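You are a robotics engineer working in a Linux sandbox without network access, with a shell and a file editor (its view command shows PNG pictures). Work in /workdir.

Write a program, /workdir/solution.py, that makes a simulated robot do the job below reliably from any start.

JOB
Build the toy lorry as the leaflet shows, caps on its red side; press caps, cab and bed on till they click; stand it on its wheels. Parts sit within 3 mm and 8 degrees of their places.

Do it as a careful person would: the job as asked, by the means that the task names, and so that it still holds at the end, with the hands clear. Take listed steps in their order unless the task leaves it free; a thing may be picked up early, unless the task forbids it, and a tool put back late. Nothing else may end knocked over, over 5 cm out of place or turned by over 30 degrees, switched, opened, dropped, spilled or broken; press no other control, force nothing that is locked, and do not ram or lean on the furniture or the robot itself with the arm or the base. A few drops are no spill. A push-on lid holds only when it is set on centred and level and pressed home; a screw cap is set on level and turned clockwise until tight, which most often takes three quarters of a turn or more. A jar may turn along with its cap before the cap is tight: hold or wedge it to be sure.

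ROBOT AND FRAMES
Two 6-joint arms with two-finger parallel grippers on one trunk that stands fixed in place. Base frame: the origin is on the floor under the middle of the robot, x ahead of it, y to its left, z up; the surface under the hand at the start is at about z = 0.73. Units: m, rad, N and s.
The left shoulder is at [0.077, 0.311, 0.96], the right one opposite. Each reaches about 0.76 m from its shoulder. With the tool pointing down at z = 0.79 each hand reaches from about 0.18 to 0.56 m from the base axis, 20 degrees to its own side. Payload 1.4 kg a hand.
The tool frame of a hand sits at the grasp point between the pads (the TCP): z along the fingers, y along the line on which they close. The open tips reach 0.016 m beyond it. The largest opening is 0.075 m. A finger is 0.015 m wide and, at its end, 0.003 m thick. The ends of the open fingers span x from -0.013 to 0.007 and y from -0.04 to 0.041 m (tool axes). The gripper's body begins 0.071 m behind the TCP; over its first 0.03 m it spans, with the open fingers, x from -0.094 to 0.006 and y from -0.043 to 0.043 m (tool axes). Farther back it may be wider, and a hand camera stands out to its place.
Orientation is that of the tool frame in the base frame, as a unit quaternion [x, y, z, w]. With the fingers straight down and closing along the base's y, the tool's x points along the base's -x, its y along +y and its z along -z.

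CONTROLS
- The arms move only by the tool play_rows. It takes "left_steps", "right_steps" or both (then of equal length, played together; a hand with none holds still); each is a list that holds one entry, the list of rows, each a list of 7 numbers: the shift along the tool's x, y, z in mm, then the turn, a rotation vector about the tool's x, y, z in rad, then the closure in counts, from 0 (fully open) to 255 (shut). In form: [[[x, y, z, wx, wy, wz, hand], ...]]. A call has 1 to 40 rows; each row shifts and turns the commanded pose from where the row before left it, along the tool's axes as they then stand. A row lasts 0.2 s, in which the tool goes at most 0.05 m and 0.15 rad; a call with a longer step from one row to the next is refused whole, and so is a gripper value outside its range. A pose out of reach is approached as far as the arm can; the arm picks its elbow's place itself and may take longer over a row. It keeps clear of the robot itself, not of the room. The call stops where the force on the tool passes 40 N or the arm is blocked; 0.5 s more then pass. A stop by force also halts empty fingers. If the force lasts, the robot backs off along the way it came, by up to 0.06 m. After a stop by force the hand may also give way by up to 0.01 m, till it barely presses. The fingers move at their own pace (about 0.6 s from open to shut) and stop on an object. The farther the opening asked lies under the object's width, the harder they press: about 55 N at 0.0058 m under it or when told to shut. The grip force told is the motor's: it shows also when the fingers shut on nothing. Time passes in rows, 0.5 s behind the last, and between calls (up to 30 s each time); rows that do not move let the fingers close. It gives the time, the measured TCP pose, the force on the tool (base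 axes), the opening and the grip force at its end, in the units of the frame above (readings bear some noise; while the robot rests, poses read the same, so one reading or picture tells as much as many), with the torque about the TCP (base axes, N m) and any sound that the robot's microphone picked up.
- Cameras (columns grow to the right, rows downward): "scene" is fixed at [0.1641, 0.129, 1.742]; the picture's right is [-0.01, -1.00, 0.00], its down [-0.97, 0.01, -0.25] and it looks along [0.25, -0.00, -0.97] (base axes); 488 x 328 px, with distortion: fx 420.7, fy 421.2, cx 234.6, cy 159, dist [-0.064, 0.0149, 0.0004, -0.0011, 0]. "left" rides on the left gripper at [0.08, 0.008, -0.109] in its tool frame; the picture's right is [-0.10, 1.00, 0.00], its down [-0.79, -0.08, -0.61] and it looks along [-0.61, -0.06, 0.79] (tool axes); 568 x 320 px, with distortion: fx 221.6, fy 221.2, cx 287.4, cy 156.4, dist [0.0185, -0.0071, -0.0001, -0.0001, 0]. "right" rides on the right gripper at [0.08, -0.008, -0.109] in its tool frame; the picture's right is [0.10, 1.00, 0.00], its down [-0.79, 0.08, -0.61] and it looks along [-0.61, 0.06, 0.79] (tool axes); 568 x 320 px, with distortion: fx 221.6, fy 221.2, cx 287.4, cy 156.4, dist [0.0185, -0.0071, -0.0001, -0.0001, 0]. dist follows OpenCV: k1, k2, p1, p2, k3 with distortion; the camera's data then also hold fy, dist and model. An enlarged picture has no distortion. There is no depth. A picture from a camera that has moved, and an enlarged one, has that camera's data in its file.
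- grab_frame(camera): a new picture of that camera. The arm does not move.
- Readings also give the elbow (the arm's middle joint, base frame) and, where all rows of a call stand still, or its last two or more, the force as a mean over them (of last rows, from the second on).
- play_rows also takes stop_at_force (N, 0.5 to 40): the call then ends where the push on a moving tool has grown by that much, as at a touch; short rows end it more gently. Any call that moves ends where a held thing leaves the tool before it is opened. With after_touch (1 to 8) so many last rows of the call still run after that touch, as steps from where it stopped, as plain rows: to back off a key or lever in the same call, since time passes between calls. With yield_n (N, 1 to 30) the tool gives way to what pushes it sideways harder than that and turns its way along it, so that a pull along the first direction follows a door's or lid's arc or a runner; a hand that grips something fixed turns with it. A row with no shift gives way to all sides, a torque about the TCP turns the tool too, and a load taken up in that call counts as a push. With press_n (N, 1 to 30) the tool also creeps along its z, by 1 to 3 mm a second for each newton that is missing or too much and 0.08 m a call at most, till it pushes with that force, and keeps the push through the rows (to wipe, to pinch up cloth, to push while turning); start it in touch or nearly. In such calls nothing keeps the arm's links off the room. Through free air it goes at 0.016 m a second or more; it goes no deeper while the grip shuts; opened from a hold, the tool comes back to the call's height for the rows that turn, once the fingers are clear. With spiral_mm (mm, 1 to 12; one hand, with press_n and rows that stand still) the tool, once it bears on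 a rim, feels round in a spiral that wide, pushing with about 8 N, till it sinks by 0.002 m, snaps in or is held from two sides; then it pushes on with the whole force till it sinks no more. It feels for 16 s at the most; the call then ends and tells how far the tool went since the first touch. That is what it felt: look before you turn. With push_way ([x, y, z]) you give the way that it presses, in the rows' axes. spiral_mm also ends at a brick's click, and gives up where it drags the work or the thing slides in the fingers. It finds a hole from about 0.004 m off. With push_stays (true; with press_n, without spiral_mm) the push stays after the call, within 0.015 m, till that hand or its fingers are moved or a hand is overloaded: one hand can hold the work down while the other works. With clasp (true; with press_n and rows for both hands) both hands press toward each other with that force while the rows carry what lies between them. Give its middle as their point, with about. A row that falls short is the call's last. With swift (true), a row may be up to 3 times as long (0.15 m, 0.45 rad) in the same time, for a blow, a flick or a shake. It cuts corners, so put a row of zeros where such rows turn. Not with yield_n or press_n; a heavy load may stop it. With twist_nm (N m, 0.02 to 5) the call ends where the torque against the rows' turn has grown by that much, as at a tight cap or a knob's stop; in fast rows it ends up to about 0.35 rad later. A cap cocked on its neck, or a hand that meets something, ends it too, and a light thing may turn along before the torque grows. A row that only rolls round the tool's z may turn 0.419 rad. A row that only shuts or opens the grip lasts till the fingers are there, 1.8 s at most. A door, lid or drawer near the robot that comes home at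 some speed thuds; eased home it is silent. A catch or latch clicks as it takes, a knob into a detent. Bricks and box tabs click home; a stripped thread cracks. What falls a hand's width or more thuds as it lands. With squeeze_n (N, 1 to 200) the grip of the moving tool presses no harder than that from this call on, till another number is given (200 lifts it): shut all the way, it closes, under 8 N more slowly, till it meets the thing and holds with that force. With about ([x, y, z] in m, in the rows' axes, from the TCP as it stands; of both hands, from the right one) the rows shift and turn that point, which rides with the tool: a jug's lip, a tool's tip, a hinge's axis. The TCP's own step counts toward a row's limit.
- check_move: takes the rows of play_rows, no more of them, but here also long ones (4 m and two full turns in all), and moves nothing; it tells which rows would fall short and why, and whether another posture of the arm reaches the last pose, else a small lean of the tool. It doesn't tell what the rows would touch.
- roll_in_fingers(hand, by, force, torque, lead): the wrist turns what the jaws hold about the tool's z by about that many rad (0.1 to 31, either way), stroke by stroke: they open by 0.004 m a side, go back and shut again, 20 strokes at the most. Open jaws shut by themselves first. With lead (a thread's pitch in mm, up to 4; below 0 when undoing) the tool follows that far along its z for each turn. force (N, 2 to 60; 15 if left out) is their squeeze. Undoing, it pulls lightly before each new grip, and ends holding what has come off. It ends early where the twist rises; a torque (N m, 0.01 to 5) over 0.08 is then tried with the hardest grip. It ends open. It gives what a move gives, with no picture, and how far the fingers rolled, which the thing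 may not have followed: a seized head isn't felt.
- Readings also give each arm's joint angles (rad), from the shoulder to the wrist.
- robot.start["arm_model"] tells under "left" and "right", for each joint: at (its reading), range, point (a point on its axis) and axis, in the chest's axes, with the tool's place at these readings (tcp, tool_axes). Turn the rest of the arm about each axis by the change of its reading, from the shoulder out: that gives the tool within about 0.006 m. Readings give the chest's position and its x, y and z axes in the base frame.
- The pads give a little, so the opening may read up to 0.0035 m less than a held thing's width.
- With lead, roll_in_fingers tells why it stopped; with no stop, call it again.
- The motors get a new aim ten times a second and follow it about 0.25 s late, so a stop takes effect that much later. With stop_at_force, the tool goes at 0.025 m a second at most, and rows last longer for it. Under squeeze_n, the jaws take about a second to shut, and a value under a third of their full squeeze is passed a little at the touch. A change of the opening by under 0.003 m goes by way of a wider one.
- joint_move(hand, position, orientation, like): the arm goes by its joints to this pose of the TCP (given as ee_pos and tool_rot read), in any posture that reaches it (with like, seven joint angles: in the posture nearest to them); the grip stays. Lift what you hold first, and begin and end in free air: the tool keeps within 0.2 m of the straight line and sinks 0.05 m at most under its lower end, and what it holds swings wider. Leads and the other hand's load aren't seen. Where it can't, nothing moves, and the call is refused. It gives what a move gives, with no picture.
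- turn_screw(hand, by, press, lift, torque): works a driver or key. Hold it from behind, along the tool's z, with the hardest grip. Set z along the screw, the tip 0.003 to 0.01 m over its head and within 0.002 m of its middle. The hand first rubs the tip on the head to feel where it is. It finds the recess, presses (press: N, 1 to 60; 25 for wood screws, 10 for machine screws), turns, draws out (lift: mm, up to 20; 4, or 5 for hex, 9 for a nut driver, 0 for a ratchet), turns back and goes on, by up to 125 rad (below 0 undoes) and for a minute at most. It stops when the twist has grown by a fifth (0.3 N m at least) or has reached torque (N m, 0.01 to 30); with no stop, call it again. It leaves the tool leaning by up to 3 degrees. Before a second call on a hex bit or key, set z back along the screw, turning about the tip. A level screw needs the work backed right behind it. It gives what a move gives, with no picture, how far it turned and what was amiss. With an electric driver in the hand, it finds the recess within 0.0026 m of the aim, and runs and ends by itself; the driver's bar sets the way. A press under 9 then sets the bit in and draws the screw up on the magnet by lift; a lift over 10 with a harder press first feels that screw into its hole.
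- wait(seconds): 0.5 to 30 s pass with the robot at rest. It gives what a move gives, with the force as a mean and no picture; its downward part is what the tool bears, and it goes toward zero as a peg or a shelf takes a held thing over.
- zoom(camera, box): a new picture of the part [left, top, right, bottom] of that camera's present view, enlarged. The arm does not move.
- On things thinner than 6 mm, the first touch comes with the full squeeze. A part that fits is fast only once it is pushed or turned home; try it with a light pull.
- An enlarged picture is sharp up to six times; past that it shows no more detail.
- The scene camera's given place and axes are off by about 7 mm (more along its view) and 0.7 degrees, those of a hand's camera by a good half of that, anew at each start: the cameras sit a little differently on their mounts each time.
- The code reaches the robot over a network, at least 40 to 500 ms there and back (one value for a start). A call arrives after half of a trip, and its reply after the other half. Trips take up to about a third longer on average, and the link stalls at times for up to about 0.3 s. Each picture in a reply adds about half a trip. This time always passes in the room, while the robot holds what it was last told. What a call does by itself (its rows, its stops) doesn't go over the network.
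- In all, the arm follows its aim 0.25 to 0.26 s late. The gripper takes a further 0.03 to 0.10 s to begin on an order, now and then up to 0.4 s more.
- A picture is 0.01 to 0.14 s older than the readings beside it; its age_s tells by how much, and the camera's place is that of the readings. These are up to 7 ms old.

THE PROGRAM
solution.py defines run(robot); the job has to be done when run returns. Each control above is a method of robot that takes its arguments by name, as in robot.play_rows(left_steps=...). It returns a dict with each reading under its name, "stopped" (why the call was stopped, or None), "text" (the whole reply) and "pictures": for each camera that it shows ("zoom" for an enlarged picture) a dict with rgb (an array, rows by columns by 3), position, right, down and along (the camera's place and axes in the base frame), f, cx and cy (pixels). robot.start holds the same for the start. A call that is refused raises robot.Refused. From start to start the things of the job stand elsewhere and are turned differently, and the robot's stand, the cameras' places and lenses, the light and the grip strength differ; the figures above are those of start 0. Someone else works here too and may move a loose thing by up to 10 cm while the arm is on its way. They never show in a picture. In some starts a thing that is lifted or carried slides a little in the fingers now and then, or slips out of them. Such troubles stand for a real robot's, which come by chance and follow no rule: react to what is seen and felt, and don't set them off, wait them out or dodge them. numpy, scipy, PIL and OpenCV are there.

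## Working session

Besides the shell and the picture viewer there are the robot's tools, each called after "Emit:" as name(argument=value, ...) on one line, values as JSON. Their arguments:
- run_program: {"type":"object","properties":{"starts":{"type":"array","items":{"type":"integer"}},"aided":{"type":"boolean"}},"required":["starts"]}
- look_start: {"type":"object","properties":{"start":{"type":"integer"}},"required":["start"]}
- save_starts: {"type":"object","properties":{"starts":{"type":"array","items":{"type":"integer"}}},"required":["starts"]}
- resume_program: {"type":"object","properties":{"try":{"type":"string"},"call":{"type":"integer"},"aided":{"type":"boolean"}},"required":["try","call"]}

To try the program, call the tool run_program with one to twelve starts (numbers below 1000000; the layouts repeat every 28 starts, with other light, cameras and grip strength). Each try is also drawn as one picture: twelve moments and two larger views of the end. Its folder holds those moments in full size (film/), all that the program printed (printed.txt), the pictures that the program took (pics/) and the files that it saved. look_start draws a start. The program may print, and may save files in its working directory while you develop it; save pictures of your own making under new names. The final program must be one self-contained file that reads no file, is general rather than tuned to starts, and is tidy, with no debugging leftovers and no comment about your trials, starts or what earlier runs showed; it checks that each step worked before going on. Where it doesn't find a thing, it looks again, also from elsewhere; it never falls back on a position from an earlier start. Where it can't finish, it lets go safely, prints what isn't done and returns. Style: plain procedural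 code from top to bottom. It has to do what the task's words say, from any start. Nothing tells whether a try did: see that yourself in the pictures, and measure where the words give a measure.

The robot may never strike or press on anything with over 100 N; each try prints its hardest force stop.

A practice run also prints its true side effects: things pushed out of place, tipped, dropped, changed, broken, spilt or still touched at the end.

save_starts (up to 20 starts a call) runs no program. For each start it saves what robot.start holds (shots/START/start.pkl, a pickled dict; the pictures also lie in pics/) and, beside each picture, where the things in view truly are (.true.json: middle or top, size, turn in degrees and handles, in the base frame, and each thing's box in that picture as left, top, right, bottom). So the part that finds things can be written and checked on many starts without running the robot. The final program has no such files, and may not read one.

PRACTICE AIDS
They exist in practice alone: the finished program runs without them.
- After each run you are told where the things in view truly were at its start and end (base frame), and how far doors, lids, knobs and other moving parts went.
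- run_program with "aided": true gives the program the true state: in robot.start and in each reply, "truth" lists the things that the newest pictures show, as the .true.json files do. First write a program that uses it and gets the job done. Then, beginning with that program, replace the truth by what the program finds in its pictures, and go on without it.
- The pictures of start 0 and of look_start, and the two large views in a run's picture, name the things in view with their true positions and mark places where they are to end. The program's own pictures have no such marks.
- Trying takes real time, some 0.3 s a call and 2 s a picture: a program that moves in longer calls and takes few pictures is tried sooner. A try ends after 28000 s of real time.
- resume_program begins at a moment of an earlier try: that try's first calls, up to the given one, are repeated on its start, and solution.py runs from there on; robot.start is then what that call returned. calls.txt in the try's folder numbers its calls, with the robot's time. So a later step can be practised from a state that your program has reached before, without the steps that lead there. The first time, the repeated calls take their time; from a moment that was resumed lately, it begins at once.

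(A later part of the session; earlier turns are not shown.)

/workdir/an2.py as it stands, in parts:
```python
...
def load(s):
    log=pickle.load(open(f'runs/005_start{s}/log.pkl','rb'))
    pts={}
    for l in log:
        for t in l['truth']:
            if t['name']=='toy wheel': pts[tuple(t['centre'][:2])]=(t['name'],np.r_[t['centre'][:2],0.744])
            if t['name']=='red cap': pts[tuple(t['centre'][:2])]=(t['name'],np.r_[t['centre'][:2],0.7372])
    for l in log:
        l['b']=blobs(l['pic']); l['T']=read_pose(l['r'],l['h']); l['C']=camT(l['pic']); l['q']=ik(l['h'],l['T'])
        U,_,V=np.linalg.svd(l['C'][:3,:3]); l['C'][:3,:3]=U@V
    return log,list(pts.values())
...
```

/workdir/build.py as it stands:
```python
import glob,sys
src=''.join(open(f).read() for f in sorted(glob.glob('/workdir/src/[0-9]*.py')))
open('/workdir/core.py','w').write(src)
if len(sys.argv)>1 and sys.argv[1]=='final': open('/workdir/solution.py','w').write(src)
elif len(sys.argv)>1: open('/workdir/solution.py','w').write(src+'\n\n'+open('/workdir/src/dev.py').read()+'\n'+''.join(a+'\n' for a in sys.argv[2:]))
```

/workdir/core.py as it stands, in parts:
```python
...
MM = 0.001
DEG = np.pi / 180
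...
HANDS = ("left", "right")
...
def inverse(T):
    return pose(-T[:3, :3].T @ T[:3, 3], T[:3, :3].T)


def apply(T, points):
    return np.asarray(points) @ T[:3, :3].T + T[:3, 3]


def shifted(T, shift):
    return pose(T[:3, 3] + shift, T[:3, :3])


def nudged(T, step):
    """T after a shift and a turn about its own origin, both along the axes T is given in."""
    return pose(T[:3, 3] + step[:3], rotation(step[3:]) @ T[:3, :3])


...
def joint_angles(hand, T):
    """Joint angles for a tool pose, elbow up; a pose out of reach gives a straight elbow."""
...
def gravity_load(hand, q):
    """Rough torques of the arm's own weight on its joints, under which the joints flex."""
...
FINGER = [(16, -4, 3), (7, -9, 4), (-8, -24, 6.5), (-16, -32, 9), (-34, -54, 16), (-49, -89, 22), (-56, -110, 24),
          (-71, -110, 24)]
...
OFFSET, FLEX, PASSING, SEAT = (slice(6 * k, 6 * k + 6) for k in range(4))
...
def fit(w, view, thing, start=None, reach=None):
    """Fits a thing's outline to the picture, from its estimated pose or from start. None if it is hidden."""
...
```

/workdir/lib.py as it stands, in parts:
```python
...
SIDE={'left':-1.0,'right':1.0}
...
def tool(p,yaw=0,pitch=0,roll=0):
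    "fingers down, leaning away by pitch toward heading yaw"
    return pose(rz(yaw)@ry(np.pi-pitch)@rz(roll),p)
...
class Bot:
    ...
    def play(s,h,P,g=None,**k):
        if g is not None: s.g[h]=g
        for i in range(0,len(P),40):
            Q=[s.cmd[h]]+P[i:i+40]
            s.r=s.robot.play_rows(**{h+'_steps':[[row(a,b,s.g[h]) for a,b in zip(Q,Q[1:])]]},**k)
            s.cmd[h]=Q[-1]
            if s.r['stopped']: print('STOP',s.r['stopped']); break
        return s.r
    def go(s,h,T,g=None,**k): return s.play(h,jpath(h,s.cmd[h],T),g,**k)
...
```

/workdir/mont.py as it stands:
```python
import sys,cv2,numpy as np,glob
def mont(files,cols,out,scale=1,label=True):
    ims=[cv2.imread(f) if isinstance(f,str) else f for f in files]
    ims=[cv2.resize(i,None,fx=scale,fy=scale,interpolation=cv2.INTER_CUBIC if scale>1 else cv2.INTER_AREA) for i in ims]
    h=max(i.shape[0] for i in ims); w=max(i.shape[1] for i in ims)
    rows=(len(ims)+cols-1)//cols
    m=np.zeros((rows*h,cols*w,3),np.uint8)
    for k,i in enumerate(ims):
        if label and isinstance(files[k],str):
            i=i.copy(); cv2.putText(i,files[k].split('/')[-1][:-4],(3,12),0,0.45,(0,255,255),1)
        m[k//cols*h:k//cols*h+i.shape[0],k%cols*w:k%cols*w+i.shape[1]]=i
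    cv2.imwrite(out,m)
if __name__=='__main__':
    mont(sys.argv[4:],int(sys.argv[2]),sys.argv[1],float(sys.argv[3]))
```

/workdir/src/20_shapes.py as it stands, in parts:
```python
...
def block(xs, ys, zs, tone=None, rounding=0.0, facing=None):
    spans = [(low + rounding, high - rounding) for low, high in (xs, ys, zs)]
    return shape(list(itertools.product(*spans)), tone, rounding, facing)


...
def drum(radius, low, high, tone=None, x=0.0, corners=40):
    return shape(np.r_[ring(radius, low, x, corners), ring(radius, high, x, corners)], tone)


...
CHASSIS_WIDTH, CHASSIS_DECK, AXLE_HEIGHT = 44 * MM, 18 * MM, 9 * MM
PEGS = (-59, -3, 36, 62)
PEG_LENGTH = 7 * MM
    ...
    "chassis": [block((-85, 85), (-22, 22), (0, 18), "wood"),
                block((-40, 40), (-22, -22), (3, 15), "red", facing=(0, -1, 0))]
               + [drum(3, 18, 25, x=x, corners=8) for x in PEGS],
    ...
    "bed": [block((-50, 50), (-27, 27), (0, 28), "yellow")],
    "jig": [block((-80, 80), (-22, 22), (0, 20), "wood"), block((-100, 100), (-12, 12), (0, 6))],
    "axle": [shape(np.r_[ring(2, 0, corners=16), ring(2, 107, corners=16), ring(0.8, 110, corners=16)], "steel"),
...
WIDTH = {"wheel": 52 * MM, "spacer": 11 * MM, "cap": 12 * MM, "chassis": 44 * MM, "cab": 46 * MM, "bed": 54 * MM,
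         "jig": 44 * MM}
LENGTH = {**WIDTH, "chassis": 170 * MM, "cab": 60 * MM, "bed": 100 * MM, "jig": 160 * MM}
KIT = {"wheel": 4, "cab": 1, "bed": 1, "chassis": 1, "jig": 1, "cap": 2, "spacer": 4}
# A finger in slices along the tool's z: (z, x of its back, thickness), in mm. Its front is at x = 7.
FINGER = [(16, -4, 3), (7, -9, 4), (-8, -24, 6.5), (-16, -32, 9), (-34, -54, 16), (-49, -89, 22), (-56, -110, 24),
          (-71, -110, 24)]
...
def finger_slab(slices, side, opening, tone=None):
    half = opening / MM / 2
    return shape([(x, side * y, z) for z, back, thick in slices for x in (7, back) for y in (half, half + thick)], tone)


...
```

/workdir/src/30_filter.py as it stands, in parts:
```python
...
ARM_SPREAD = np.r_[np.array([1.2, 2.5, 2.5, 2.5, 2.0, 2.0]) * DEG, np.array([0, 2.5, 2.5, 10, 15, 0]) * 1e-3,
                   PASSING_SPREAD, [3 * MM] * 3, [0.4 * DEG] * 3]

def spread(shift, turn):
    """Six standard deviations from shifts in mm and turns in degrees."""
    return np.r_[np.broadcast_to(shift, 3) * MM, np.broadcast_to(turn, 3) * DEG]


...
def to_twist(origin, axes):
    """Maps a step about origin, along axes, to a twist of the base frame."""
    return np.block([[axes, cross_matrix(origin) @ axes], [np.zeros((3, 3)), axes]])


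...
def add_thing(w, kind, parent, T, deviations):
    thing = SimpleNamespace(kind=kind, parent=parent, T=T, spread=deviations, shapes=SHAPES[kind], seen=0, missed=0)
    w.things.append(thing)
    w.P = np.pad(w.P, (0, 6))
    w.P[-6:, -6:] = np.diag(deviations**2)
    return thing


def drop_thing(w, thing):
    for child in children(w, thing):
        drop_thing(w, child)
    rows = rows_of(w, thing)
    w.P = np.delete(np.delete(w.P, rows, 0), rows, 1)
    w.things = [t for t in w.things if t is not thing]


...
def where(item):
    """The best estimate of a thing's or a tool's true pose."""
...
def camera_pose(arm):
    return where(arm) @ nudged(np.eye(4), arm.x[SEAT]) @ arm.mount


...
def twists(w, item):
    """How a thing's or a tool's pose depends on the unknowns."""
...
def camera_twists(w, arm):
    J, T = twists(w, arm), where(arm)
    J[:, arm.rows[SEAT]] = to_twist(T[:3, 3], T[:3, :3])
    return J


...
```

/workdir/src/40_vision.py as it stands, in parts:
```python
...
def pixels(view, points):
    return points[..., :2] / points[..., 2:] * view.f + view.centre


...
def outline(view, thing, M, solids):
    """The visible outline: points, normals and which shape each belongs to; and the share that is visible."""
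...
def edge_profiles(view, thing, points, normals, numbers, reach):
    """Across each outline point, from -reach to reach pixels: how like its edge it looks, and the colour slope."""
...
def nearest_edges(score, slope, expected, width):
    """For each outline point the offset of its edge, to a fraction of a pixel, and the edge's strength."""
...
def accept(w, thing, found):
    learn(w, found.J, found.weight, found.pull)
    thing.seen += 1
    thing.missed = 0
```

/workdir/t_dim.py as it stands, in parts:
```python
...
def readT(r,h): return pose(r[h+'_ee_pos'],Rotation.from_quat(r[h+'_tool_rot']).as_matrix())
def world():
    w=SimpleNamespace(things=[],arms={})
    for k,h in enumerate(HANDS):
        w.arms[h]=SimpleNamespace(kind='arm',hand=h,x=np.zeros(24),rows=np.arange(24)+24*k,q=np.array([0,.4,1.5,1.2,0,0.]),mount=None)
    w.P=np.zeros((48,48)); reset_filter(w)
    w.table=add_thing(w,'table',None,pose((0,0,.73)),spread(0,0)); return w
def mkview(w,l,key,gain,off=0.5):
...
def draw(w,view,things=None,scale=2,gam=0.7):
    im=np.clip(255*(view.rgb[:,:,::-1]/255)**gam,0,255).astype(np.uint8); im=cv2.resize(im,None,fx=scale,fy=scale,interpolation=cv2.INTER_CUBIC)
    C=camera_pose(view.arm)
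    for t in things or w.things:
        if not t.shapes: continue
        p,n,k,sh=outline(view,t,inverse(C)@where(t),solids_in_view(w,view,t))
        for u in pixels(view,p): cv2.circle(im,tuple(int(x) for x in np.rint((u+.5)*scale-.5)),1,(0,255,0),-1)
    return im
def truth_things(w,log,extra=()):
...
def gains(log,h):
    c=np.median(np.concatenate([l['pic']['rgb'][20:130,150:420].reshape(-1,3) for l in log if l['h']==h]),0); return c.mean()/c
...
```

```bash
cd /workdir && cat > solution.py <<'E'
import sys; sys.path.append('/workdir')
from lib import *
def run(robot):
    b=Bot(robot); log=[]
    for h in ('left','right'):
        T=tool([0.30,-0.33*SIDE[h],0.88],-0.3*SIDE[h],0.2)
        b.go(h,T,0)
        for g in [0,100,200]:
            b.play(h,[T]*5,g)
            r=robot.zoom(camera=h,box=[180,100,390,218])
            log.append(dict(h=h,r=b.r,pic=r['pictures']['zoom']))
    pickle.dump(log,open('log.pkl','wb'))
E
```

```text
(no output)
```

Emit:
run_program(starts=[0,1,2,3,4,5])

```text
start 0: the program ran to its end; ended at 16 s after 14 calls; force stops 0; side effects: none; picture: runs/010_start0/film.png
truly, at the start (base frame, m): lorry chassis middle [0.557, -0.081, 0.742], turned -95.0 degrees; steel axle middle [0.5, 0.115, 0.799], turned -90.0 degrees; toy wheel middle [0.386, 0.287, 0.737], turned 50.0 degrees; short spacer middle [0.525, 0.187, 0.737], turned 155.0 degrees; toy wheel middle [0.464, 0.497, 0.737], turned -38.0 degrees; short spacer middle [0.331, 0.445, 0.737], turned -121.0 degrees; steel axle middle [0.5, 0.005, 0.799], turned -90.0 degrees; toy wheel middle [0.284, 0.368, 0.737], turned -120.0 degrees; short spacer middle [0.548, 0.253, 0.737], turned 114.0 degrees; toy wheel middle [0.39, 0.05, 0.737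], turned -10.0 degrees; short spacer middle [0.293, 0.287, 0.737], turned 14.0 degrees; red cap middle [0.235, -0.123, 0.737], turned -151.0 degrees; red cap middle [0.47, -0.187, 0.737], turned 27.0 degrees; lorry cab middle [0.334, 0.167, 0.755], turned -44.0 degrees; load bed middle [0.321, -0.043, 0.744], turned -25.0 degrees
truly, at the end (base frame, m): lorry chassis middle [0.557, -0.081, 0.742], turned -95.0 degrees; steel axle middle [0.5, 0.115, 0.799], turned -90.0 degrees; toy wheel middle [0.386, 0.287, 0.737], turned 50.0 degrees; short spacer middle [0.525, 0.187, 0.737], turned 155.0 degrees; toy wheel middle [0.464, 0.497, 0.737], turned -38.0 degrees; short spacer middle [0.331, 0.445, 0.737], turned -121.0 degrees; steel axle middle [0.5, 0.005, 0.799], turned -90.0 degrees; toy wheel middle [0.284, 0.368, 0.737], turned -120.0 degrees; short spacer middle [0.548, 0.253, 0.737], turned 114.0 degrees; toy wheel middle [0.39, 0.05, 0.737], turned -10.0 degrees; short spacer middle [0.293, 0.287, 0.737], turned 14.0 degrees; red cap middle [0.235, -0.123, 0.737], turned -151.0 degrees; red cap middle [0.47, -0.187, 0.737], turned 27.0 degrees; lorry cab middle [0.334, 0.167, 0.755], turned -44.0 degrees; load bed middle [0.321, -0.043, 0.744], turned -25.0 degrees

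start 1: the program ran to its end; ended at 16 s after 14 calls; force stops 0; side effects: none; picture: runs/010_start1/film.png
truly, at the start (base frame, m): lorry chassis middle [0.284, -0.062, 0.742], turned -48.0 degrees; steel axle middle [0.45, 0.165, 0.799], turned -90.0 degrees; toy wheel middle [0.323, 0.34, 0.737], turned 83.0 degrees; short spacer middle [0.338, 0.277, 0.737], turned 94.0 degrees; toy wheel middle [0.267, 0.232, 0.737], turned 114.0 degrees; short spacer middle [0.417, 0.281, 0.737], turned 154.0 degrees; steel axle middle [0.45, 0.055, 0.799], turned -90.0 degrees; toy wheel middle [0.394, 0.112, 0.737], turned 17.0 degrees; short spacer middle [0.175, 0.348, 0.737], turned -147.0 degrees; toy wheel middle [0.487, 0.466, 0.737], turned 55.0 degrees; red cap middle [0.28, 0.162, 0.737], turned 40.0 degrees; red cap middle [0.361, -0.299, 0.737], turned -85.0 degrees; lorry cab middle [0.465, -0.188, 0.755], turned -94.0 degrees; load bed middle [0.227, -0.318, 0.744], turned -22.0 degrees
truly, at the end (base frame, m): lorry chassis middle [0.284, -0.062, 0.742], turned -48.0 degrees; steel axle middle [0.45, 0.165, 0.799], turned -90.0 degrees; toy wheel middle [0.323, 0.34, 0.737], turned 83.0 degrees; short spacer middle [0.338, 0.277, 0.737], turned 94.0 degrees; toy wheel middle [0.267, 0.232, 0.737], turned 114.0 degrees; short spacer middle [0.417, 0.281, 0.737], turned 154.0 degrees; steel axle middle [0.45, 0.055, 0.799], turned -90.0 degrees; toy wheel middle [0.394, 0.112, 0.737], turned 17.0 degrees; short spacer middle [0.175, 0.348, 0.737], turned -147.0 degrees; toy wheel middle [0.487, 0.466, 0.737], turned 55.0 degrees; red cap middle [0.28, 0.162, 0.737], turned 40.0 degrees; red cap middle [0.361, -0.299, 0.737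], turned -85.0 degrees; lorry cab middle [0.465, -0.188, 0.755], turned -94.0 degrees; load bed middle [0.227, -0.318, 0.744], turned -22.0 degrees

start 2: the program ran to its end; ended at 16 s after 14 calls; force stops 0; side effects: none; picture: runs/010_start2/film.png
truly, at the start (base frame, m): lorry chassis middle [0.425, -0.039, 0.742], turned -76.0 degrees; steel axle middle [0.55, -0.035, 0.799], turned -90.0 degrees; toy wheel middle [0.577, 0.224, 0.737], turned -127.0 degrees; short spacer middle [0.427, -0.243, 0.737], turned -91.0 degrees; toy wheel middle [0.408, 0.193, 0.737], turned -35.0 degrees; short spacer middle [0.491, -0.156, 0.737], turned 32.0 degrees; steel axle middle [0.55, -0.145, 0.799], turned -90.0 degrees; toy wheel middle [0.549, 0.137, 0.737], turned -84.0 degrees; short spacer middle [0.478, 0.115, 0.737], turned 76.0 degrees; toy wheel middle [0.315, -0.115, 0.737], turned -97.0 degrees; short spacer middle [0.501, 0.013, 0.737], turned -62.0 degrees; red cap middle [0.51, -0.268, 0.737], turned 10.0 degrees; red cap middle [0.458, -0.23, 0.737], turned 124.0 degrees; lorry cab middle [0.308, -0.221, 0.755], turned -127.0 degrees; load bed middle [0.596, -0.271, 0.744], turned -54.0 degrees
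truly, at the end (base frame, m): lorry chassis middle [0.425, -0.039, 0.742], turned -76.0 degrees; steel axle middle [0.55, -0.035, 0.799], turned -90.0 degrees; toy wheel middle [0.577, 0.224, 0.737], turned -127.0 degrees; short spacer middle [0.427, -0.243, 0.737], turned -91.0 degrees; toy wheel middle [0.408, 0.193, 0.737], turned -35.0 degrees; short spacer middle [0.491, -0.156, 0.737], turned 32.0 degrees; steel axle middle [0.55, -0.145, 0.799], turned -90.0 degrees; toy wheel middle [0.549, 0.137, 0.737], turned -84.0 degrees; short spacer middle [0.478, 0.115, 0.737], turned 76.0 degrees; toy wheel middle [0.315, -0.115, 0.737], turned -97.0 degrees; short spacer middle [0.501, 0.013, 0.737], turned -62.0 degrees; red cap middle [0.51, -0.268, 0.737], turned 10.0 degrees; red cap middle [0.458, -0.23, 0.737], turned 124.0 degrees; lorry cab middle [0.308, -0.221, 0.755], turned -127.0 degrees; load bed middle [0.596, -0.271, 0.744], turned -54.0 degrees

start 3: the program ran to its end; ended at 16 s after 14 calls; force stops 0; side effects: none; picture: runs/010_start3/film.png
truly, at the start (base frame, m): lorry chassis middle [0.364, 0.114, 0.742], turned 80.0 degrees; steel axle middle [0.55, 0.065, 0.799], turned -90.0 degrees; toy wheel middle [0.657, 0.396, 0.737], turned -11.0 degrees; short spacer middle [0.536, 0.226, 0.737], turned 141.0 degrees; toy wheel middle [0.311, -0.018, 0.737], turned 6.0 degrees; short spacer middle [0.369, 0.44, 0.737], turned -149.0 degrees; steel axle middle [0.55, -0.045, 0.799], turned -90.0 degrees; toy wheel middle [0.496, 0.064, 0.737], turned 166.0 degrees; short spacer middle [0.546, 0.18, 0.737], turned -169.0 degrees; toy wheel middle [0.613, 0.036, 0.737], turned 61.0 degrees; short spacer middle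 [0.506, 0.141, 0.737], turned 81.0 degrees; red cap middle [0.44, -0.013, 0.737], turned -97.0 degrees; red cap middle [0.431, -0.094, 0.737], turned 154.0 degrees; lorry cab middle [0.59, -0.324, 0.755], turned -8.0 degrees; load bed middle [0.426, -0.182, 0.744], turned 117.0 degrees
truly, at the end (base frame, m): lorry chassis middle [0.364, 0.114, 0.742], turned 80.0 degrees; steel axle middle [0.55, 0.065, 0.799], turned -90.0 degrees; toy wheel middle [0.657, 0.396, 0.737], turned -11.0 degrees; short spacer middle [0.536, 0.226, 0.737], turned 141.0 degrees; toy wheel middle [0.311, -0.018, 0.737], turned 6.0 degrees; short spacer middle [0.369, 0.44, 0.737], turned -149.0 degrees; steel axle middle [0.55, -0.045, 0.799], turned -90.0 degrees; toy wheel middle [0.496, 0.064, 0.737], turned 166.0 degrees; short spacer middle [0.546, 0.18, 0.737], turned -169.0 degrees; toy wheel middle [0.613, 0.036, 0.737], turned 61.0 degrees; short spacer middle [0.506, 0.141, 0.737], turned 81.0 degrees; red cap middle [0.44, -0.013, 0.737], turned -97.0 degrees; red cap middle [0.431, -0.094, 0.737], turned 154.0 degrees; lorry cab middle [0.59, -0.324, 0.755], turned -8.0 degrees; load bed middle [0.426, -0.182, 0.744], turned 117.0 degrees

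start 4: the program ran to its end; ended at 16 s after 14 calls; force stops 0; side effects: none; picture: runs/010_start4/film.png
truly, at the start (base frame, m): lorry chassis middle [0.322, -0.036, 0.742], turned -116.0 degrees; steel axle middle [0.55, 0.015, 0.799], turned -90.0 degrees; toy wheel middle [0.494, 0.093, 0.737], turned 84.0 degrees; short spacer middle [0.459, 0.018, 0.737], turned 36.0 degrees; toy wheel middle [0.427, 0.342, 0.737], turned 103.0 degrees; short spacer middle [0.6, 0.176, 0.737], turned -134.0 degrees; steel axle middle [0.55, -0.095, 0.799], turned -90.0 degrees; toy wheel middle [0.329, 0.137, 0.737], turned 15.0 degrees; short spacer middle [0.42, 0.201, 0.737], turned -98.0 degrees; toy wheel middle [0.557, 0.277, 0.737], turned 12.0 degrees; short spacer middle [0.411, -0.081, 0.737], turned -113.0 degrees; red cap middle [0.455, -0.266, 0.737], turned 148.0 degrees; red cap middle [0.338, -0.197, 0.737], turned -125.0 degrees; lorry cab middle [0.415, -0.193, 0.755], turned -15.0 degrees; load bed middle [0.561, -0.284, 0.744], turned 62.0 degrees
truly, at the end (base frame, m): lorry chassis middle [0.322, -0.036, 0.742], turned -116.0 degrees; steel axle middle [0.55, 0.015, 0.799], turned -90.0 degrees; toy wheel middle [0.494, 0.093, 0.737], turned 84.0 degrees; short spacer middle [0.459, 0.018, 0.737], turned 36.0 degrees; toy wheel middle [0.427, 0.342, 0.737], turned 103.0 degrees; short spacer middle [0.6, 0.176, 0.737], turned -134.0 degrees; steel axle middle [0.55, -0.095, 0.799], turned -90.0 degrees; toy wheel middle [0.329, 0.137, 0.737], turned 15.0 degrees; short spacer middle [0.42, 0.201, 0.737], turned -98.0 degrees; toy wheel middle [0.557, 0.277, 0.737], turned 12.0 degrees; short spacer middle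 [0.411, -0.081, 0.737], turned -113.0 degrees; red cap middle [0.455, -0.266, 0.737], turned 148.0 degrees; red cap middle [0.338, -0.197, 0.737], turned -125.0 degrees; lorry cab middle [0.415, -0.193, 0.755], turned -15.0 degrees; load bed middle [0.561, -0.284, 0.744], turned 62.0 degrees

start 5: the program ran to its end; ended at 18 s after 14 calls; force stops 0; side effects: none; picture: runs/010_start5/film.png
truly, at the start (base frame, m): lorry chassis middle [0.372, 0.005, 0.742], turned 65.0 degrees; steel axle middle [0.5, 0.015, 0.799], turned -90.0 degrees; toy wheel middle [0.435, 0.399, 0.737], turned 13.0 degrees; short spacer middle [0.416, -0.113, 0.737], turned 157.0 degrees; toy wheel middle [0.54, 0.239, 0.737], turned 167.0 degrees; short spacer middle [0.423, -0.214, 0.737], turned 119.0 degrees; steel axle middle [0.5, -0.095, 0.799], turned -90.0 degrees; toy wheel middle [0.449, 0.297, 0.737], turned 172.0 degrees; toy wheel middle [0.365, 0.231, 0.737], turned 24.0 degrees; short spacer middle [0.575, 0.012, 0.737], turned -98.0 degrees; red cap middle [0.407, -0.294, 0.737], turned -151.0 degrees; red cap middle [0.501, -0.199, 0.737], turned -24.0 degrees; lorry cab middle [0.338, -0.211, 0.755], turned -152.0 degrees; load bed middle [0.412, -0.359, 0.744], turned 176.0 degrees
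truly, at the end (base frame, m): lorry chassis middle [0.372, 0.005, 0.742], turned 65.0 degrees; steel axle middle [0.5, 0.015, 0.799], turned -90.0 degrees; toy wheel middle [0.435, 0.399, 0.737], turned 13.0 degrees; short spacer middle [0.416, -0.113, 0.737], turned 157.0 degrees; short spacer middle [0.423, -0.214, 0.737], turned 119.0 degrees; steel axle middle [0.5, -0.095, 0.799], turned -90.0 degrees; toy wheel middle [0.449, 0.297, 0.737], turned 172.0 degrees; toy wheel middle [0.365, 0.231, 0.737], turned 24.0 degrees; short spacer middle [0.575, 0.012, 0.737], turned -98.0 degrees; red cap middle [0.407, -0.294, 0.737], turned -151.0 degrees; red cap middle [0.501, -0.199, 0.737], turned -24.0 degrees; lorry cab middle [0.338, -0.211, 0.755], turned -152.0 degrees; load bed middle [0.412, -0.359, 0.744], turned 176.0 degrees
```

```bash
cd /workdir && cat > t_fing.py <<'E'
from t_dim import *
ims=[]
for s in range(6):
    log=pickle.load(open(f'runs/010_start{s}/log.pkl','rb'))
    w=world()
    for l in log:
        v=mkview(w,l,'pic',1.0)
        t=add_thing(w,'table',v.arm,np.eye(4),spread(0.1,0.1)); t.kind='fingertips'
        t.shapes=[finger_slab(FINGER[:3],sd,v.opening,'dark') for sd in (-1,1)]
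        f=fit(w,v,t)
        if v.opening>.07: accept(w,t,f)
        print(s,l['h'],'%.4f %.2f %.1f'%(v.opening,f.support,f.surprise),v.arm.x[SEAT][:3]/MM,v.arm.x[SEAT][3:]/DEG)
        if s in (0,3) and l['h']=='right': ims.append(draw(w,v,[t],scale=1.5,gam=.6))
        drop_thing(w,t)
mont([ims[i] for i in (0,3,1,4,2,5)],2,'v/m.png')
E
python3 t_fing.py | awk 'NR%3==1||NR<7'
```

```text
0 left 0.0749 0.61 3.5 [ 1.079 -5.001  2.501] [-0.105  1.064  0.088]
0 left 0.0460 0.67 1.6 [ 1.079 -5.001  2.501] [-0.105  1.064  0.088]
0 left 0.0160 0.60 1.3 [ 1.079 -5.001  2.501] [-0.105  1.064  0.088]
0 right 0.0749 0.33 3.4 [1.702 3.945 5.17 ] [-0.363  0.559 -0.693]
0 right 0.0460 0.33 3.4 [1.702 3.945 5.17 ] [-0.363  0.559 -0.693]
0 right 0.0160 0.51 7.7 [1.702 3.945 5.17 ] [-0.363  0.559 -0.693]
1 left 0.0750 0.63 3.7 [2.618 0.477 7.177] [-0.14   1.007 -0.032]
1 right 0.0750 0.64 3.1 [0.601 1.172 4.619] [ 0.143  0.955 -0.028]
2 left 0.0749 0.29 4.0 [4.648 2.701 9.058] [0.174 0.349 0.594]
2 right 0.0749 0.65 3.4 [3.652 4.583 3.426] [ 0.15   0.884 -0.215]
3 left 0.0751 0.61 2.3 [-2.919 -3.275 -0.489] [ 0.02   0.675 -0.042]
3 right 0.0751 0.66 2.8 [ 0.503 -0.466 -1.659] [0.289 0.973 0.02 ]
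4 left 0.0750 0.61 2.9 [ 0.867 -1.465  0.168] [-0.007  1.038 -0.197]
4 right 0.0750 0.65 3.0 [ 2.351  0.691 -2.737] [-0.044  0.993  0.2  ]
5 left 0.0751 0.66 2.6 [ 3.175  0.063 -0.033] [-0.139  0.857 -0.098]
5 right 0.0751 0.34 2.9 [5.236 2.382 2.421] [-0.549  0.511 -0.071]
```

View /workdir/v/m.png

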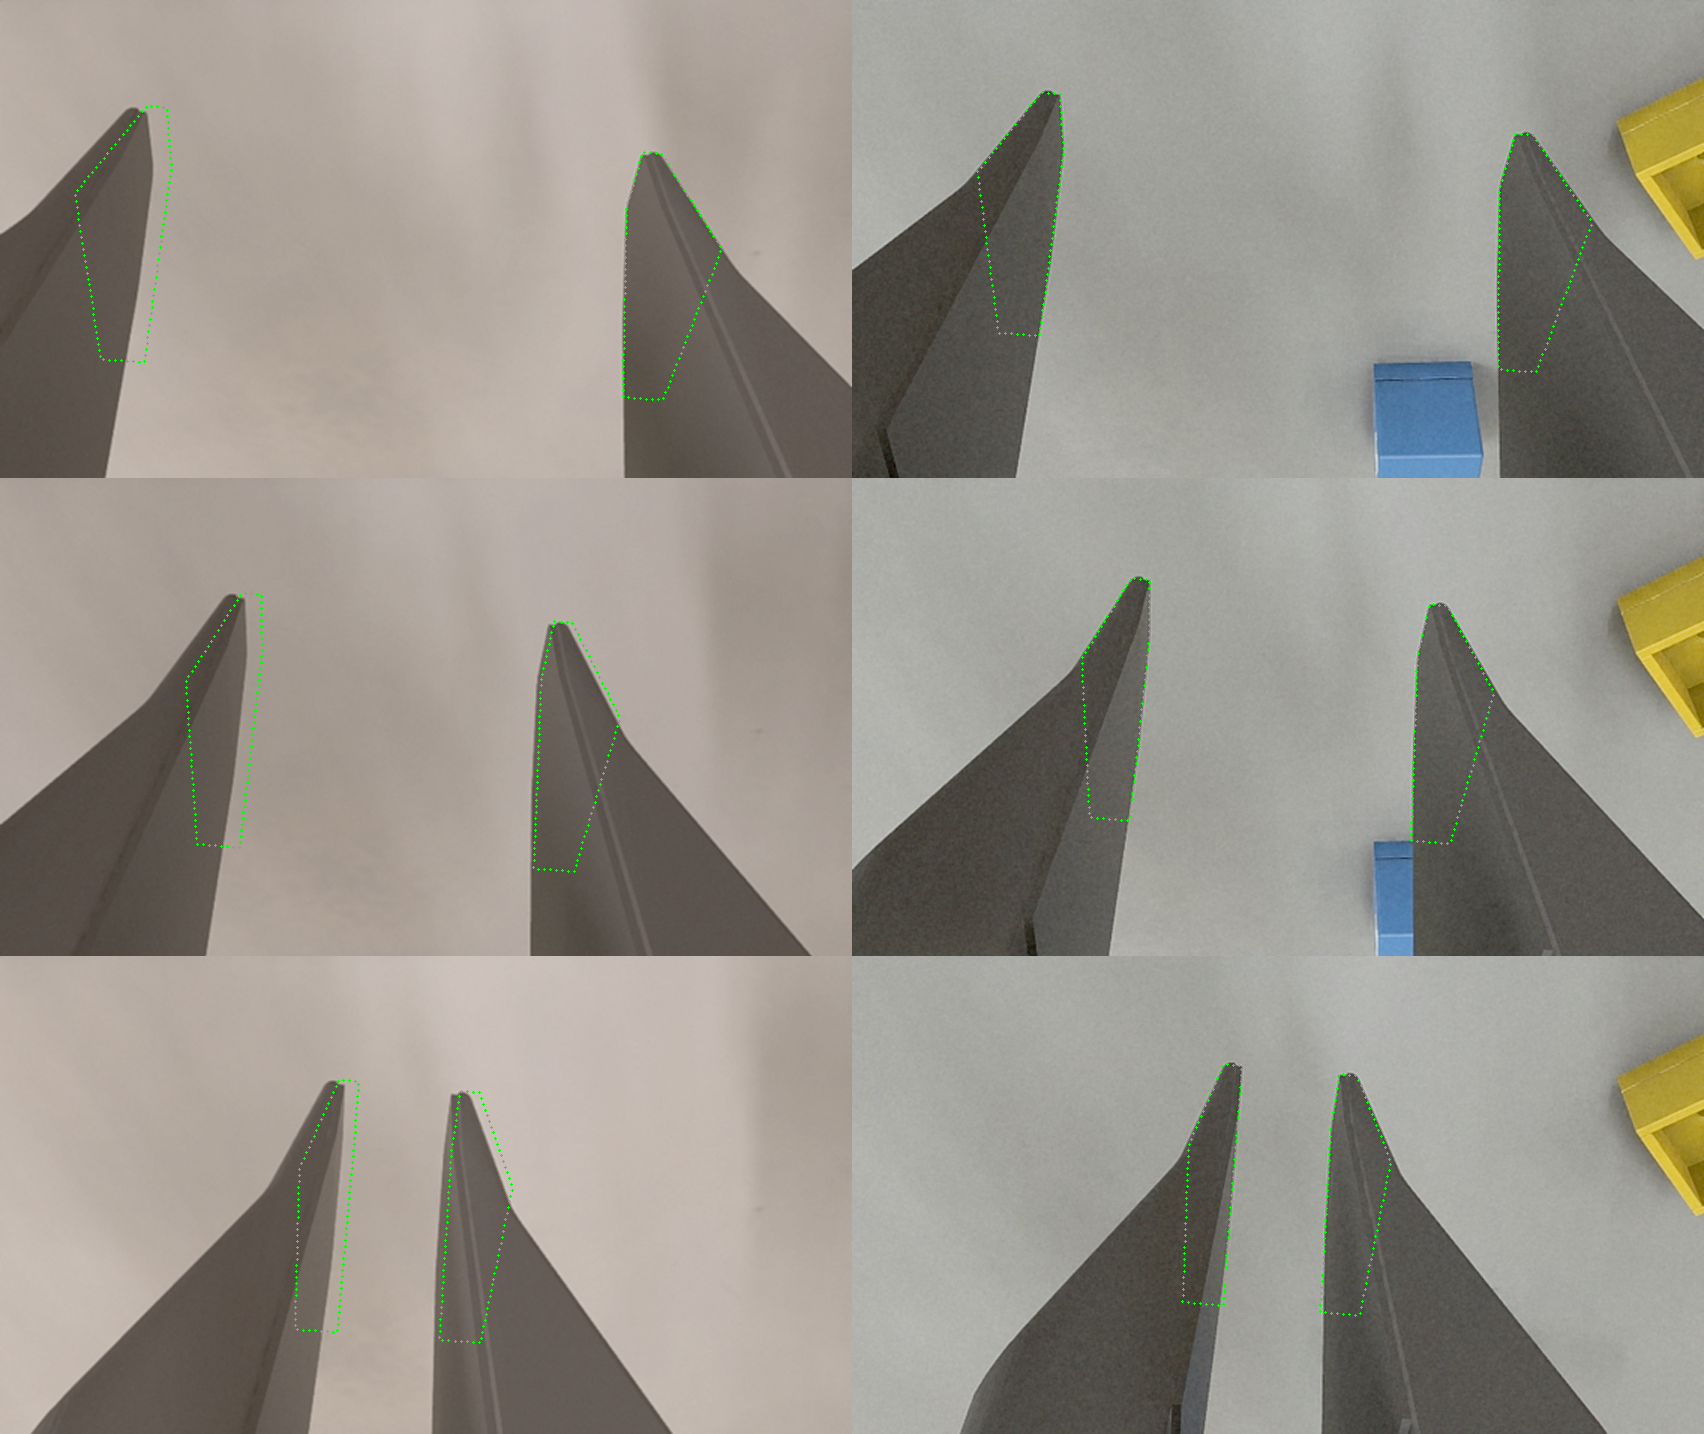

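```bash
cd /workdir && cat > t_fing2.py <<'E'
from t_dim import *
from scipy.optimize import least_squares
data=[]
for s in range(6):
    log=pickle.load(open(f'runs/010_start{s}/log.pkl','rb'))
    w=world()
    for l in log:
        v=mkview(w,l,'pic',1.0)
        t=add_thing(w,'table',v.arm,np.eye(4),spread(0.1,0.1)); t.kind='fingertips'
        t.shapes=[finger_slab(FINGER[:3],sd,v.opening,'dark') for sd in (-1,1)]+[finger_slab(FINGER[2:5],sd,v.opening) for sd in (-1,1)]
        ax=camera_pose(v.arm)[:3,2]
        f=max([fit(w,v,t,shifted(where(t),ax*d*MM)) for d in (-6,0,6)],key=lambda f:f.support); f=fit(w,v,t,f.pose,4)
        M=inverse(camera_pose(v.arm))@f.pose
        p,n,k,_=outline(v,t,M,[]); sc,sl=edge_profiles(v,t,p,n,k,4); o,st=nearest_edges(sc,sl,np.zeros(len(p)),2)
        uv=(pixels(v,p)+o[:,None]*n)[st>.4]; k=k[st>.4]
        zz=apply(inverse(M),p)[st>.4][:,2]
        data.append((2*s+(l['h']=='right'),v,uv[zz>-.006],k[zz>-.006],v.arm.mount))
        if v.opening>.07: accept(w,t,f); print(s,'%.2f %.1f'%(f.support,f.surprise),end='|')
        drop_thing(w,t)
def res(x,show=False):
    sh=x[:9]; out=[]
    sl=[(16,sh[0],sh[1],sh[7]),(sh[6],sh[2],sh[3],7),(-8,sh[4],sh[5],7)]
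    for c,v,uv,k,mount in data:
        M=inverse(nudged(np.eye(4),x[9+6*c:15+6*c]*1e-3)@mount)
        for j,sd in enumerate((-1,1)):
            half=v.opening/MM/2+sh[8]
            P=np.array([(xx,sd*y,z) for z,b,th,fr in sl for xx in (fr,b) for y in (half,half+th)])*MM
            eq=ConvexHull(pixels(v,apply(M,P))).equations
            out.append((uv[k==j]@eq[:,:2].T+eq[:,2]).max(1)/.5/3)
    out=np.concatenate(out)
    if show: print('rms px',np.sqrt(np.mean(out**2))*1.5,np.median(abs(out))*1.5)
    return np.r_[out,(x[9:].reshape(-1,6)/[3,3,3,7,7,7]).ravel(),(sh[7]-7)/.01]
x0=np.r_[-4,3,-9,4,-24,6.5,7,7,0,np.zeros(72)]
r=least_squares(res,x0,max_nfev=25); r=least_squares(res,r.x,loss='soft_l1',max_nfev=25); res(r.x,True)
print(r.x[:9]); S=r.x[9:].reshape(-1,6); print(S); print(S.mean(0),S.std(0))
E
python3 t_fing2.py
```

```text
0 0.91 3.5|0 1.00 5.0|1 0.92 3.8|1 0.98 3.0|2 0.99 6.6|2 1.00 3.4|3 0.94 2.4|3 0.99 2.8|4 0.93 2.9|4 0.99 3.0|5 0.98 2.6|5 0.50 3.7|rms px 0.868028391654313 0.22253809017148282
[ -1.81   -0.11   -5.466   2.677 -24.665   6.953  15.995   6.997   0.177]
[[ 1.443 -4.979  2.102 -0.068  1.327  0.841]
 [-0.554  5.772  9.603  4.146  1.295  1.865]
 [ 3.009  0.475  7.01  -2.414  1.263 -3.547]
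 [ 0.912  1.11   4.346  0.315  3.204 -0.85 ]
 [-0.23  -0.768 17.398  1.962  4.078 -4.699]
 [ 3.959  4.51   3.154 -0.131 -0.527 -5.287]
 [-2.564 -3.386 -0.771 -3.379 -2.16  -6.989]
 [ 0.767 -0.603 -2.164  0.632  0.979 -1.692]
 [ 1.214 -1.425 -0.065  2.299  0.6   -3.133]
 [ 2.608  0.562 -3.198 -5.037  2.759  1.936]
 [ 3.369  0.117 -0.172  0.253 -1.338 -1.923]
 [11.477 -1.199 -6.914 15.156 -4.331 -2.474]]
[ 2.118  0.015  2.527  1.145  0.596 -2.163] [3.325 2.83  6.218 4.861 2.275 2.685]
```

```bash
cd /workdir && python3 - <<'E'
import re
p='src/30_filter.py'; s=open(p).read()
s=s.replace("return where(arm) @ nudged(np.eye(4), arm.x[SEAT]) @ arm.mount","return where(arm) @ arm.mount @ nudged(np.eye(4), arm.x[SEAT])")
s=s.replace("""    J, T = twists(w, arm), where(arm)
    J[:, arm.rows[SEAT]] = to_twist(T[:3, 3], T[:3, :3])""","""    J, C = twists(w, arm), camera_pose(arm)
    J[:, arm.rows[SEAT]] = to_twist(C[:3, 3], C[:3, :3])""")
s=s.replace("[3 * MM] * 3, [0.4 * DEG] * 3]","np.array([3, 3, 7]) * MM, [0.35 * DEG] * 3]")
open(p,'w').write(s)
p='t_fing2.py'; s=open(p).read()
s=s.replace("for d in (-6,0,6)","for d in (-14,-7,0,7,14)").replace("nudged(np.eye(4),x[9+6*c:15+6*c]*1e-3)@mount","mount@nudged(np.eye(4),x[9+6*c:15+6*c]*1e-3)").replace("/[3,3,3,7,7,7]","/[3,3,7,6,6,6]")
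s=s.replace("(sh[7]-7)/.01]","(sh[7]-7)/.01,(sh[6]-7)/.01]").replace("r=least_squares(res,x0,max_nfev=25); r=least_squares(res,r.x,","x0[9:]=np.array(seats).ravel()*1e3; r=least_squares(res,x0,").replace("data=[]","data=[]; seats=[]").replace("accept(w,t,f); print","accept(w,t,f); seats.append(v.arm.x[SEAT].copy()); print")
open(p,'w').write(s)
E
python3 build.py; python3 t_fing2.py
```

```text
0 0.91 2.9|0 0.98 4.0|1 0.93 3.3|1 0.97 2.5|2 0.99 4.8|2 1.00 3.2|3 0.92 2.3|3 0.98 2.6|4 0.93 2.7|4 0.98 2.6|5 0.98 2.3|5 0.97 3.1|rms px 0.4856023220648862 0.223586213587744
[ -4.892   2.757  -9.      4.    -24.059   7.034   7.      6.999   0.112]
[[ -4.914  -1.773   0.969   1.855  -1.342   0.818]
 [  6.223  -4.674   8.156   2.095  -3.858  -0.957]
 [ -0.162  -6.338   3.547   2.494   2.62   -1.156]
 [  1.073  -2.869   2.831   2.971   0.912  -0.823]
 [ -0.745  -9.808  13.805   4.348   0.057  -4.88 ]
 [  4.331  -4.591   0.234   0.572   4.074  -4.232]
 [ -4.001   2.57    1.019  -1.541   6.565  -3.256]
 [ -0.67    0.763  -2.343   0.482   1.046  -1.979]
 [ -1.408  -0.716  -0.826   0.457  -0.794  -3.535]
 [  0.331   0.149  -4.213   1.302   3.434   4.31 ]
 [ -0.202  -2.585  -2.315  -0.349   0.014  -1.645]
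 [ -0.312  -3.722 -14.543   2.737   1.697  -2.842]]
[-0.038 -2.8    0.527  1.452  1.202 -1.681] [2.916 3.226 6.565 1.553 2.632 2.376]
```

```bash
cd /workdir && python3 - <<'E'
p='src/20_shapes.py'; s=open(p).read()
s=s.replace("PEGS = (-59, -3, 36, 62)","PEGS = (-63, -3, 35, 63)").replace("block((-40, 40), (-22, -22)","block((-42, 42), (-22, -22)")
s=s.replace('"jig": [block((-80, 80), (-22, 22), (0, 20), "wood"), block((-100, 100), (-12, 12), (0, 6))],','"jig": [block((-85, 85), (-25, 25), (0, 20), "wood"), block((-106, 106), (-11, 11), (0, 6))],\n    "stand": [block((-90, 162), (-450, 450), (810, 865)), drum(25, 865, 1700, x=-55, corners=8)],')
s=s.replace('"jig": 44 * MM}','"jig": 50 * MM}').replace('"jig": 160 * MM','"jig": 170 * MM')
s=s.replace("FINGER = [(16, -4, 3), (7, -9, 4), (-8, -24, 6.5)","FINGER = [(16, -4.9, 2.8), (7, -9, 4), (-8, -24, 7)")
open(p,'w').write(s)
E
python3 build.py; cat > t_cal.py <<'E'
from t_dim import *
import time
for s in sys.argv[1:]:
    log=pickle.load(open(f'runs/005_start{s}/log.pkl','rb'))
    w=world(); truth_things(w,log); add_thing(w,'stand',None,np.eye(4),spread(0,0)); G={h:gains(log,h) for h in HANDS}
    order=['wheel','bed','cab','chassis','jig','cap','spacer','axle','stand']
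    sur=[]
    for i,l in enumerate(log):
        v=mkview(w,l,'pic',G[l['h']]); first=True
        for t in sorted(w.things[1:],key=lambda t:order.index(t.kind))[:8]:
            f=fit(w,v,t)
            if f is None or f.share<0.6: continue
            if f.support<.8: f=fit(w,v,t,f.pose,6)
            if f and f.support>0.8 and f.surprise<7: accept(w,t,f); sur.append((first,f.surprise)); first=False
    sur=np.array(sur); print(s,len(sur),'first',np.percentile(sur[sur[:,0]>0,1],[50,90,100]),'rest',np.percentile(sur[sur[:,0]==0,1],[50,90,100]))
    for a in w.arms.values(): print(a.x[:6]/DEG,a.x[FLEX]*1e3,a.x[SEAT][:3]/MM,a.x[SEAT][3:]*1e3,np.sqrt(np.diag(w.P)[a.rows[SEAT]])*1e3)
E
python3 t_cal.py 4 5 12
```

```text
4 234 first [1.719 3.452 4.833] rest [1.101 2.508 3.913]
[-1.147 -2.657  2.372 -3.192 -2.296 -2.345] [ 0.     2.476 -1.911 11.569 -1.276  0.   ] [-1.894 -1.633 -3.835] [-4.229 -0.687 -1.041] [0.786 0.384 0.397 0.976 3.662 4.616]
[-1.962  3.531 -5.669  5.105 -1.174 -2.972] [ 0.    -1.193  8.43  18.603 -9.495  0.   ] [0.667 1.591 0.56 ] [-1.233  3.541 -2.794] [0.763 0.558 0.6   1.056 3.666 4.669]
5 224 first [1.184 2.192 6.839] rest [0.767 1.854 2.995]
[-0.24  -2.86   2.972 -3.005  0.534  0.342] [ 0.     3.36  -4.362 18.051  4.896  0.   ] [-0.039 -4.953 -6.13 ] [-7.149  1.653  2.657] [0.824 0.672 0.556 1.168 3.711 4.64 ]
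[-0.131  1.466 -2.656  2.315  0.809 -1.108] [ 0.    -0.286  3.208 14.395  9.162  0.   ] [  0.638  -3.189 -12.666] [-1.321 -1.874 -2.553] [0.831 0.595 0.619 1.12  3.715 4.668]
12 189 first [1.368 3.52  6.485] rest [0.837 1.993 4.487]
[-0.094  2.075 -3.33   3.176 -3.073 -0.78 ] [ 0.    -1.106  4.356  4.544  2.231  0.   ] [-6.071  2.4   -0.033] [ 1.636 -6.233 -1.628] [0.808 0.831 0.816 1.238 3.721 4.676]
[ 1.029 -0.945  0.436 -0.921  2.22  -2.412] [ 0.     1.135  0.108  7.953 14.901  0.   ] [ 2.78   1.828 -0.123] [-5.401 -0.927 -3.396] [0.828 0.811 0.787 1.291 3.784 4.714]
```

```bash
cd /workdir && cat > t_lag.py <<'E'
from t_dim import *
for s in (4,5,12):
    log=pickle.load(open(f'runs/005_start{s}/log.pkl','rb'))
    for h in HANDS:
        L=[l for l in log if l['h']==h]
        qc=np.array([joint_angles(h,l['cmd']) for l in L]); q=np.array([joint_angles(h,readT(l['r'],h)) for l in L])
        g=np.array([gravity_load(h,x) for x in q])[1:]; d=np.sign(np.diff(q,axis=0)); lead=(qc-q)[1:]*1e3; big=abs(np.diff(q,axis=0))>.04
        out=[]
        for j in range(6):
            A=np.c_[d[:,j],g[:,j],np.ones(len(d))][big[:,j]]; y=lead[big[:,j],j]; c=np.linalg.lstsq(A,y,rcond=None)[0]; out.append('%5.1f g%5.1f c%5.1f ±%.1f'%(*c,np.std(y-A@c)))
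        print(s,h[0],' | '.join(out))
print(np.abs(g).mean(0))
E
python3 t_lag.py; tail -32 runs/009_start5/solution.py; cat runs/009_start5/printed.txt | head -30
```

```text
4 l   3.2 g  0.0 c  0.4 ±2.8 |  10.6 g -0.3 c  1.2 ±4.4 |   9.8 g  1.7 c -9.4 ±3.7 |   5.6 g -3.3 c -0.5 ±3.4 |   5.6 g-18.0 c  1.2 ±2.3 |   5.8 g  0.0 c  1.4 ±3.4
4 r   3.8 g  0.0 c  0.2 ±2.2 |  12.8 g -0.2 c  2.6 ±3.5 |   9.7 g  3.8 c-19.7 ±5.2 |   6.7 g -2.3 c -1.5 ±5.2 |   6.0 g-18.4 c  0.7 ±2.4 |   8.7 g  0.0 c -0.6 ±3.5
5 l   5.1 g  0.0 c -0.0 ±2.9 |  11.0 g -0.4 c  6.2 ±5.4 |   9.7 g  1.1 c-12.5 ±8.5 |   7.5 g -5.5 c  4.1 ±6.4 |   6.8 g-12.7 c  1.7 ±2.7 |   7.7 g  0.0 c  1.6 ±4.2
5 r   3.0 g  0.0 c -1.8 ±3.5 |  10.8 g -0.7 c  4.5 ±7.7 |   7.3 g  9.5 c-44.8 ±10.4 |   7.0 g -3.5 c -2.7 ±5.3 |   6.7 g-16.3 c -1.4 ±3.7 |   8.7 g  0.0 c -0.4 ±3.8
12 l   4.1 g  0.0 c  1.5 ±4.3 |   9.9 g -0.1 c  2.9 ±6.0 |   9.0 g -0.0 c -3.1 ±9.5 |   6.0 g -3.2 c  1.0 ±6.7 |   7.5 g-18.0 c  1.4 ±3.0 |   6.0 g  0.0 c  2.4 ±4.3
12 r   4.4 g  0.0 c  0.2 ±4.4 |  11.6 g -0.4 c  2.6 ±5.1 |  10.0 g  7.4 c-36.1 ±9.4 |   9.1 g -1.9 c -2.2 ±6.6 |   5.6 g-17.4 c  1.0 ±3.3 |   8.1 g  0.0 c -1.0 ±5.2
[0.    7.105 4.816 0.446 0.049 0.   ]
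import sys; sys.path.append('/workdir')
from lib import *
D=np.array([4,11,9,7,7,7])*1e-3
def run(robot):
    b=Bot(robot); rng=np.random.default_rng(2); log=[]
    h='right'; b.go('left',tool([0.25,0.5,1.02],0.8))
    def rq(): return ik(h,read_pose(b.r,h))
    for trial in range(12):
        while True:
            T=tool([rng.uniform(0.3,0.5),rng.uniform(-0.45,-0.2),rng.uniform(0.83,0.9)],rng.uniform(-0.6,0.6),rng.uniform(0,0.6))
            if ok(ik(h,T),0.2): break
        b.go(h,T); qt=ik(h,T); qc=qt.copy(); q=rq()
        seq=[(qc.copy(),q,b.r['right_ee_pos'],qt)]
        sgn=np.sign(qc-q)
        mode=trial%3
        targets=[T]*4+[pose(T[:3,:3],T[:3,3]-[0,0,0.005*k]) for k in (1,2,3,4)]
        for G in targets:
            qt=ik(h,G); e=qt-q
            if mode==0:
                qn=qt+D*np.clip(e/0.002,-1,1)
                P=[fk(h,qn)]
            elif mode==1:
                want=np.where(abs(e)>0.001,np.sign(e),sgn)
                qn=qc+e+(want-sgn)*D*0.7; sgn=want
                P=[fk(h,qn)]
            else:
                qn=qt
                P=[fk(h,qt+D*a) for a in (1.6,1.6,-1.3,-1.3,1.0,1.0,-0.7,-0.7,0)]
            b.play(h,P); qc=qn; q=rq(); seq.append((qc.copy(),q,b.r['right_ee_pos'],qt))
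        log.append((mode,seq))
    pickle.dump(log,open('log.pkl','wb'))
```

```bash
cd /workdir && python3 - <<'E'
import pickle,numpy as np
l=pickle.load(open('runs/010_start0/log.pkl','rb'))[0]
p=l['pic']; print({k:v for k,v in p.items() if k!='rgb'},p['rgb'].shape); s=p['f']/221.6; print(s,(287.4-180)*s,(287.9-180)*s-.5,(156.4-100)*s)
print({k:v for k,v in l['r'].items() if k!='pictures' and not k.startswith('right')})
print({k:v for k,v in pickle.load(open('shots/0/start.pkl','rb'))['pictures']['left'].items() if k!='rgb'})
E
```

```text
{'position': array([0.2015, 0.3079, 0.9731]), 'right': array([-0.1975,  0.9802,  0.0146]), 'down': array([0.6523, 0.1203, 0.7483]), 'along': array([ 0.7318,  0.1573, -0.6631]), 'f': 598.6, 'cx': 290.2, 'cy': 152.4, 'age_s': 0.095} (319, 568, 3)
2.7012635379061374 290.1157039711191 290.96633574007217 152.35126353790616
{'stopped': None, 'text': "t: 3.5\nleft_ee_pos: [0.2988, 0.3287, 0.8804]\nleft_tool_rot: [-0.146, 0.985, 0.012, 0.093]\nleft_contact_force: [1.1, 0.5, 0.6]\nleft_mean force: [1.02, 0.47, -0.1]\nleft_moment: [0.01, 0.0, 0.0]\nleft_width: 0.0749\nleft_grip_force: 0.1\nleft_joint angles: [-0.131, -0.052, 0.0, 2.265, 0.74, 1.599, 0.162]\nleft_elbow: [0.0661, 0.301, 1.2241]\nright_ee_pos: [0.3482, -0.1845, 0.9499]\nright_tool_rot: [-0.001, 1.0, 0.006, 0.001]\nright_contact_force: [0.8, -0.9, -0.5]\nright_mean force: [0.01, 0.0, 0.26]\nright_moment: [-0.01, -0.02, -0.02]\nright_width: 0.0749\nright_grip_force: 0.0\nright_joint angles: [0.33, 0.305, 0.0, 1.592, 1.241, 1.559, 0.328]\nright_elbow: [0.1537, -0.268, 1.212]\nleft joints allow a turn about the tool's z of: [2.443, -1.92]\nchest position: [-0.0002, -0.0, 0.9601]\nchest axes: [[1.0, 0.0, 0.0], [0.0, 1.0, 0.0], [0.0, 0.0, 1.0]]", 't': 3.5, 'left_ee_pos': [0.2988, 0.3287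, 0.8804], 'left_tool_rot': [-0.146, 0.985, 0.012, 0.093], 'left_contact_force': [1.1, 0.5, 0.6], 'left_mean force': [1.02, 0.47, -0.1], 'left_moment': [0.01, 0.0, 0.0], 'left_width': 0.0749, 'left_grip_force': 0.1, 'left_joint angles': [-0.131, -0.052, 0.0, 2.265, 0.74, 1.599, 0.162], 'left_elbow': [0.0661, 0.301, 1.2241], "left joints allow a turn about the tool's z of": [2.443, -1.92], 'chest position': [-0.0002, -0.0, 0.9601], 'chest axes': [[1.0, 0.0, 0.0], [0.0, 1.0, 0.0], [0.0, 0.0, 1.0]]}
{'position': array([0.2547, 0.5208, 1.0613]), 'right': array([0.0946, 0.9954, 0.016 ]), 'down': array([ 0.7856, -0.0845,  0.613 ]), 'along': array([ 0.6116, -0.0455, -0.7899]), 'f': 221.6, 'cx': 287.4, 'cy': 156.4, 'fy': 221.2, 'dist': array([ 0.0185, -0.0071, -0.0001, -0.0001,  0.    ]), 'model': 'radial', 'age_s': 0.103}
```

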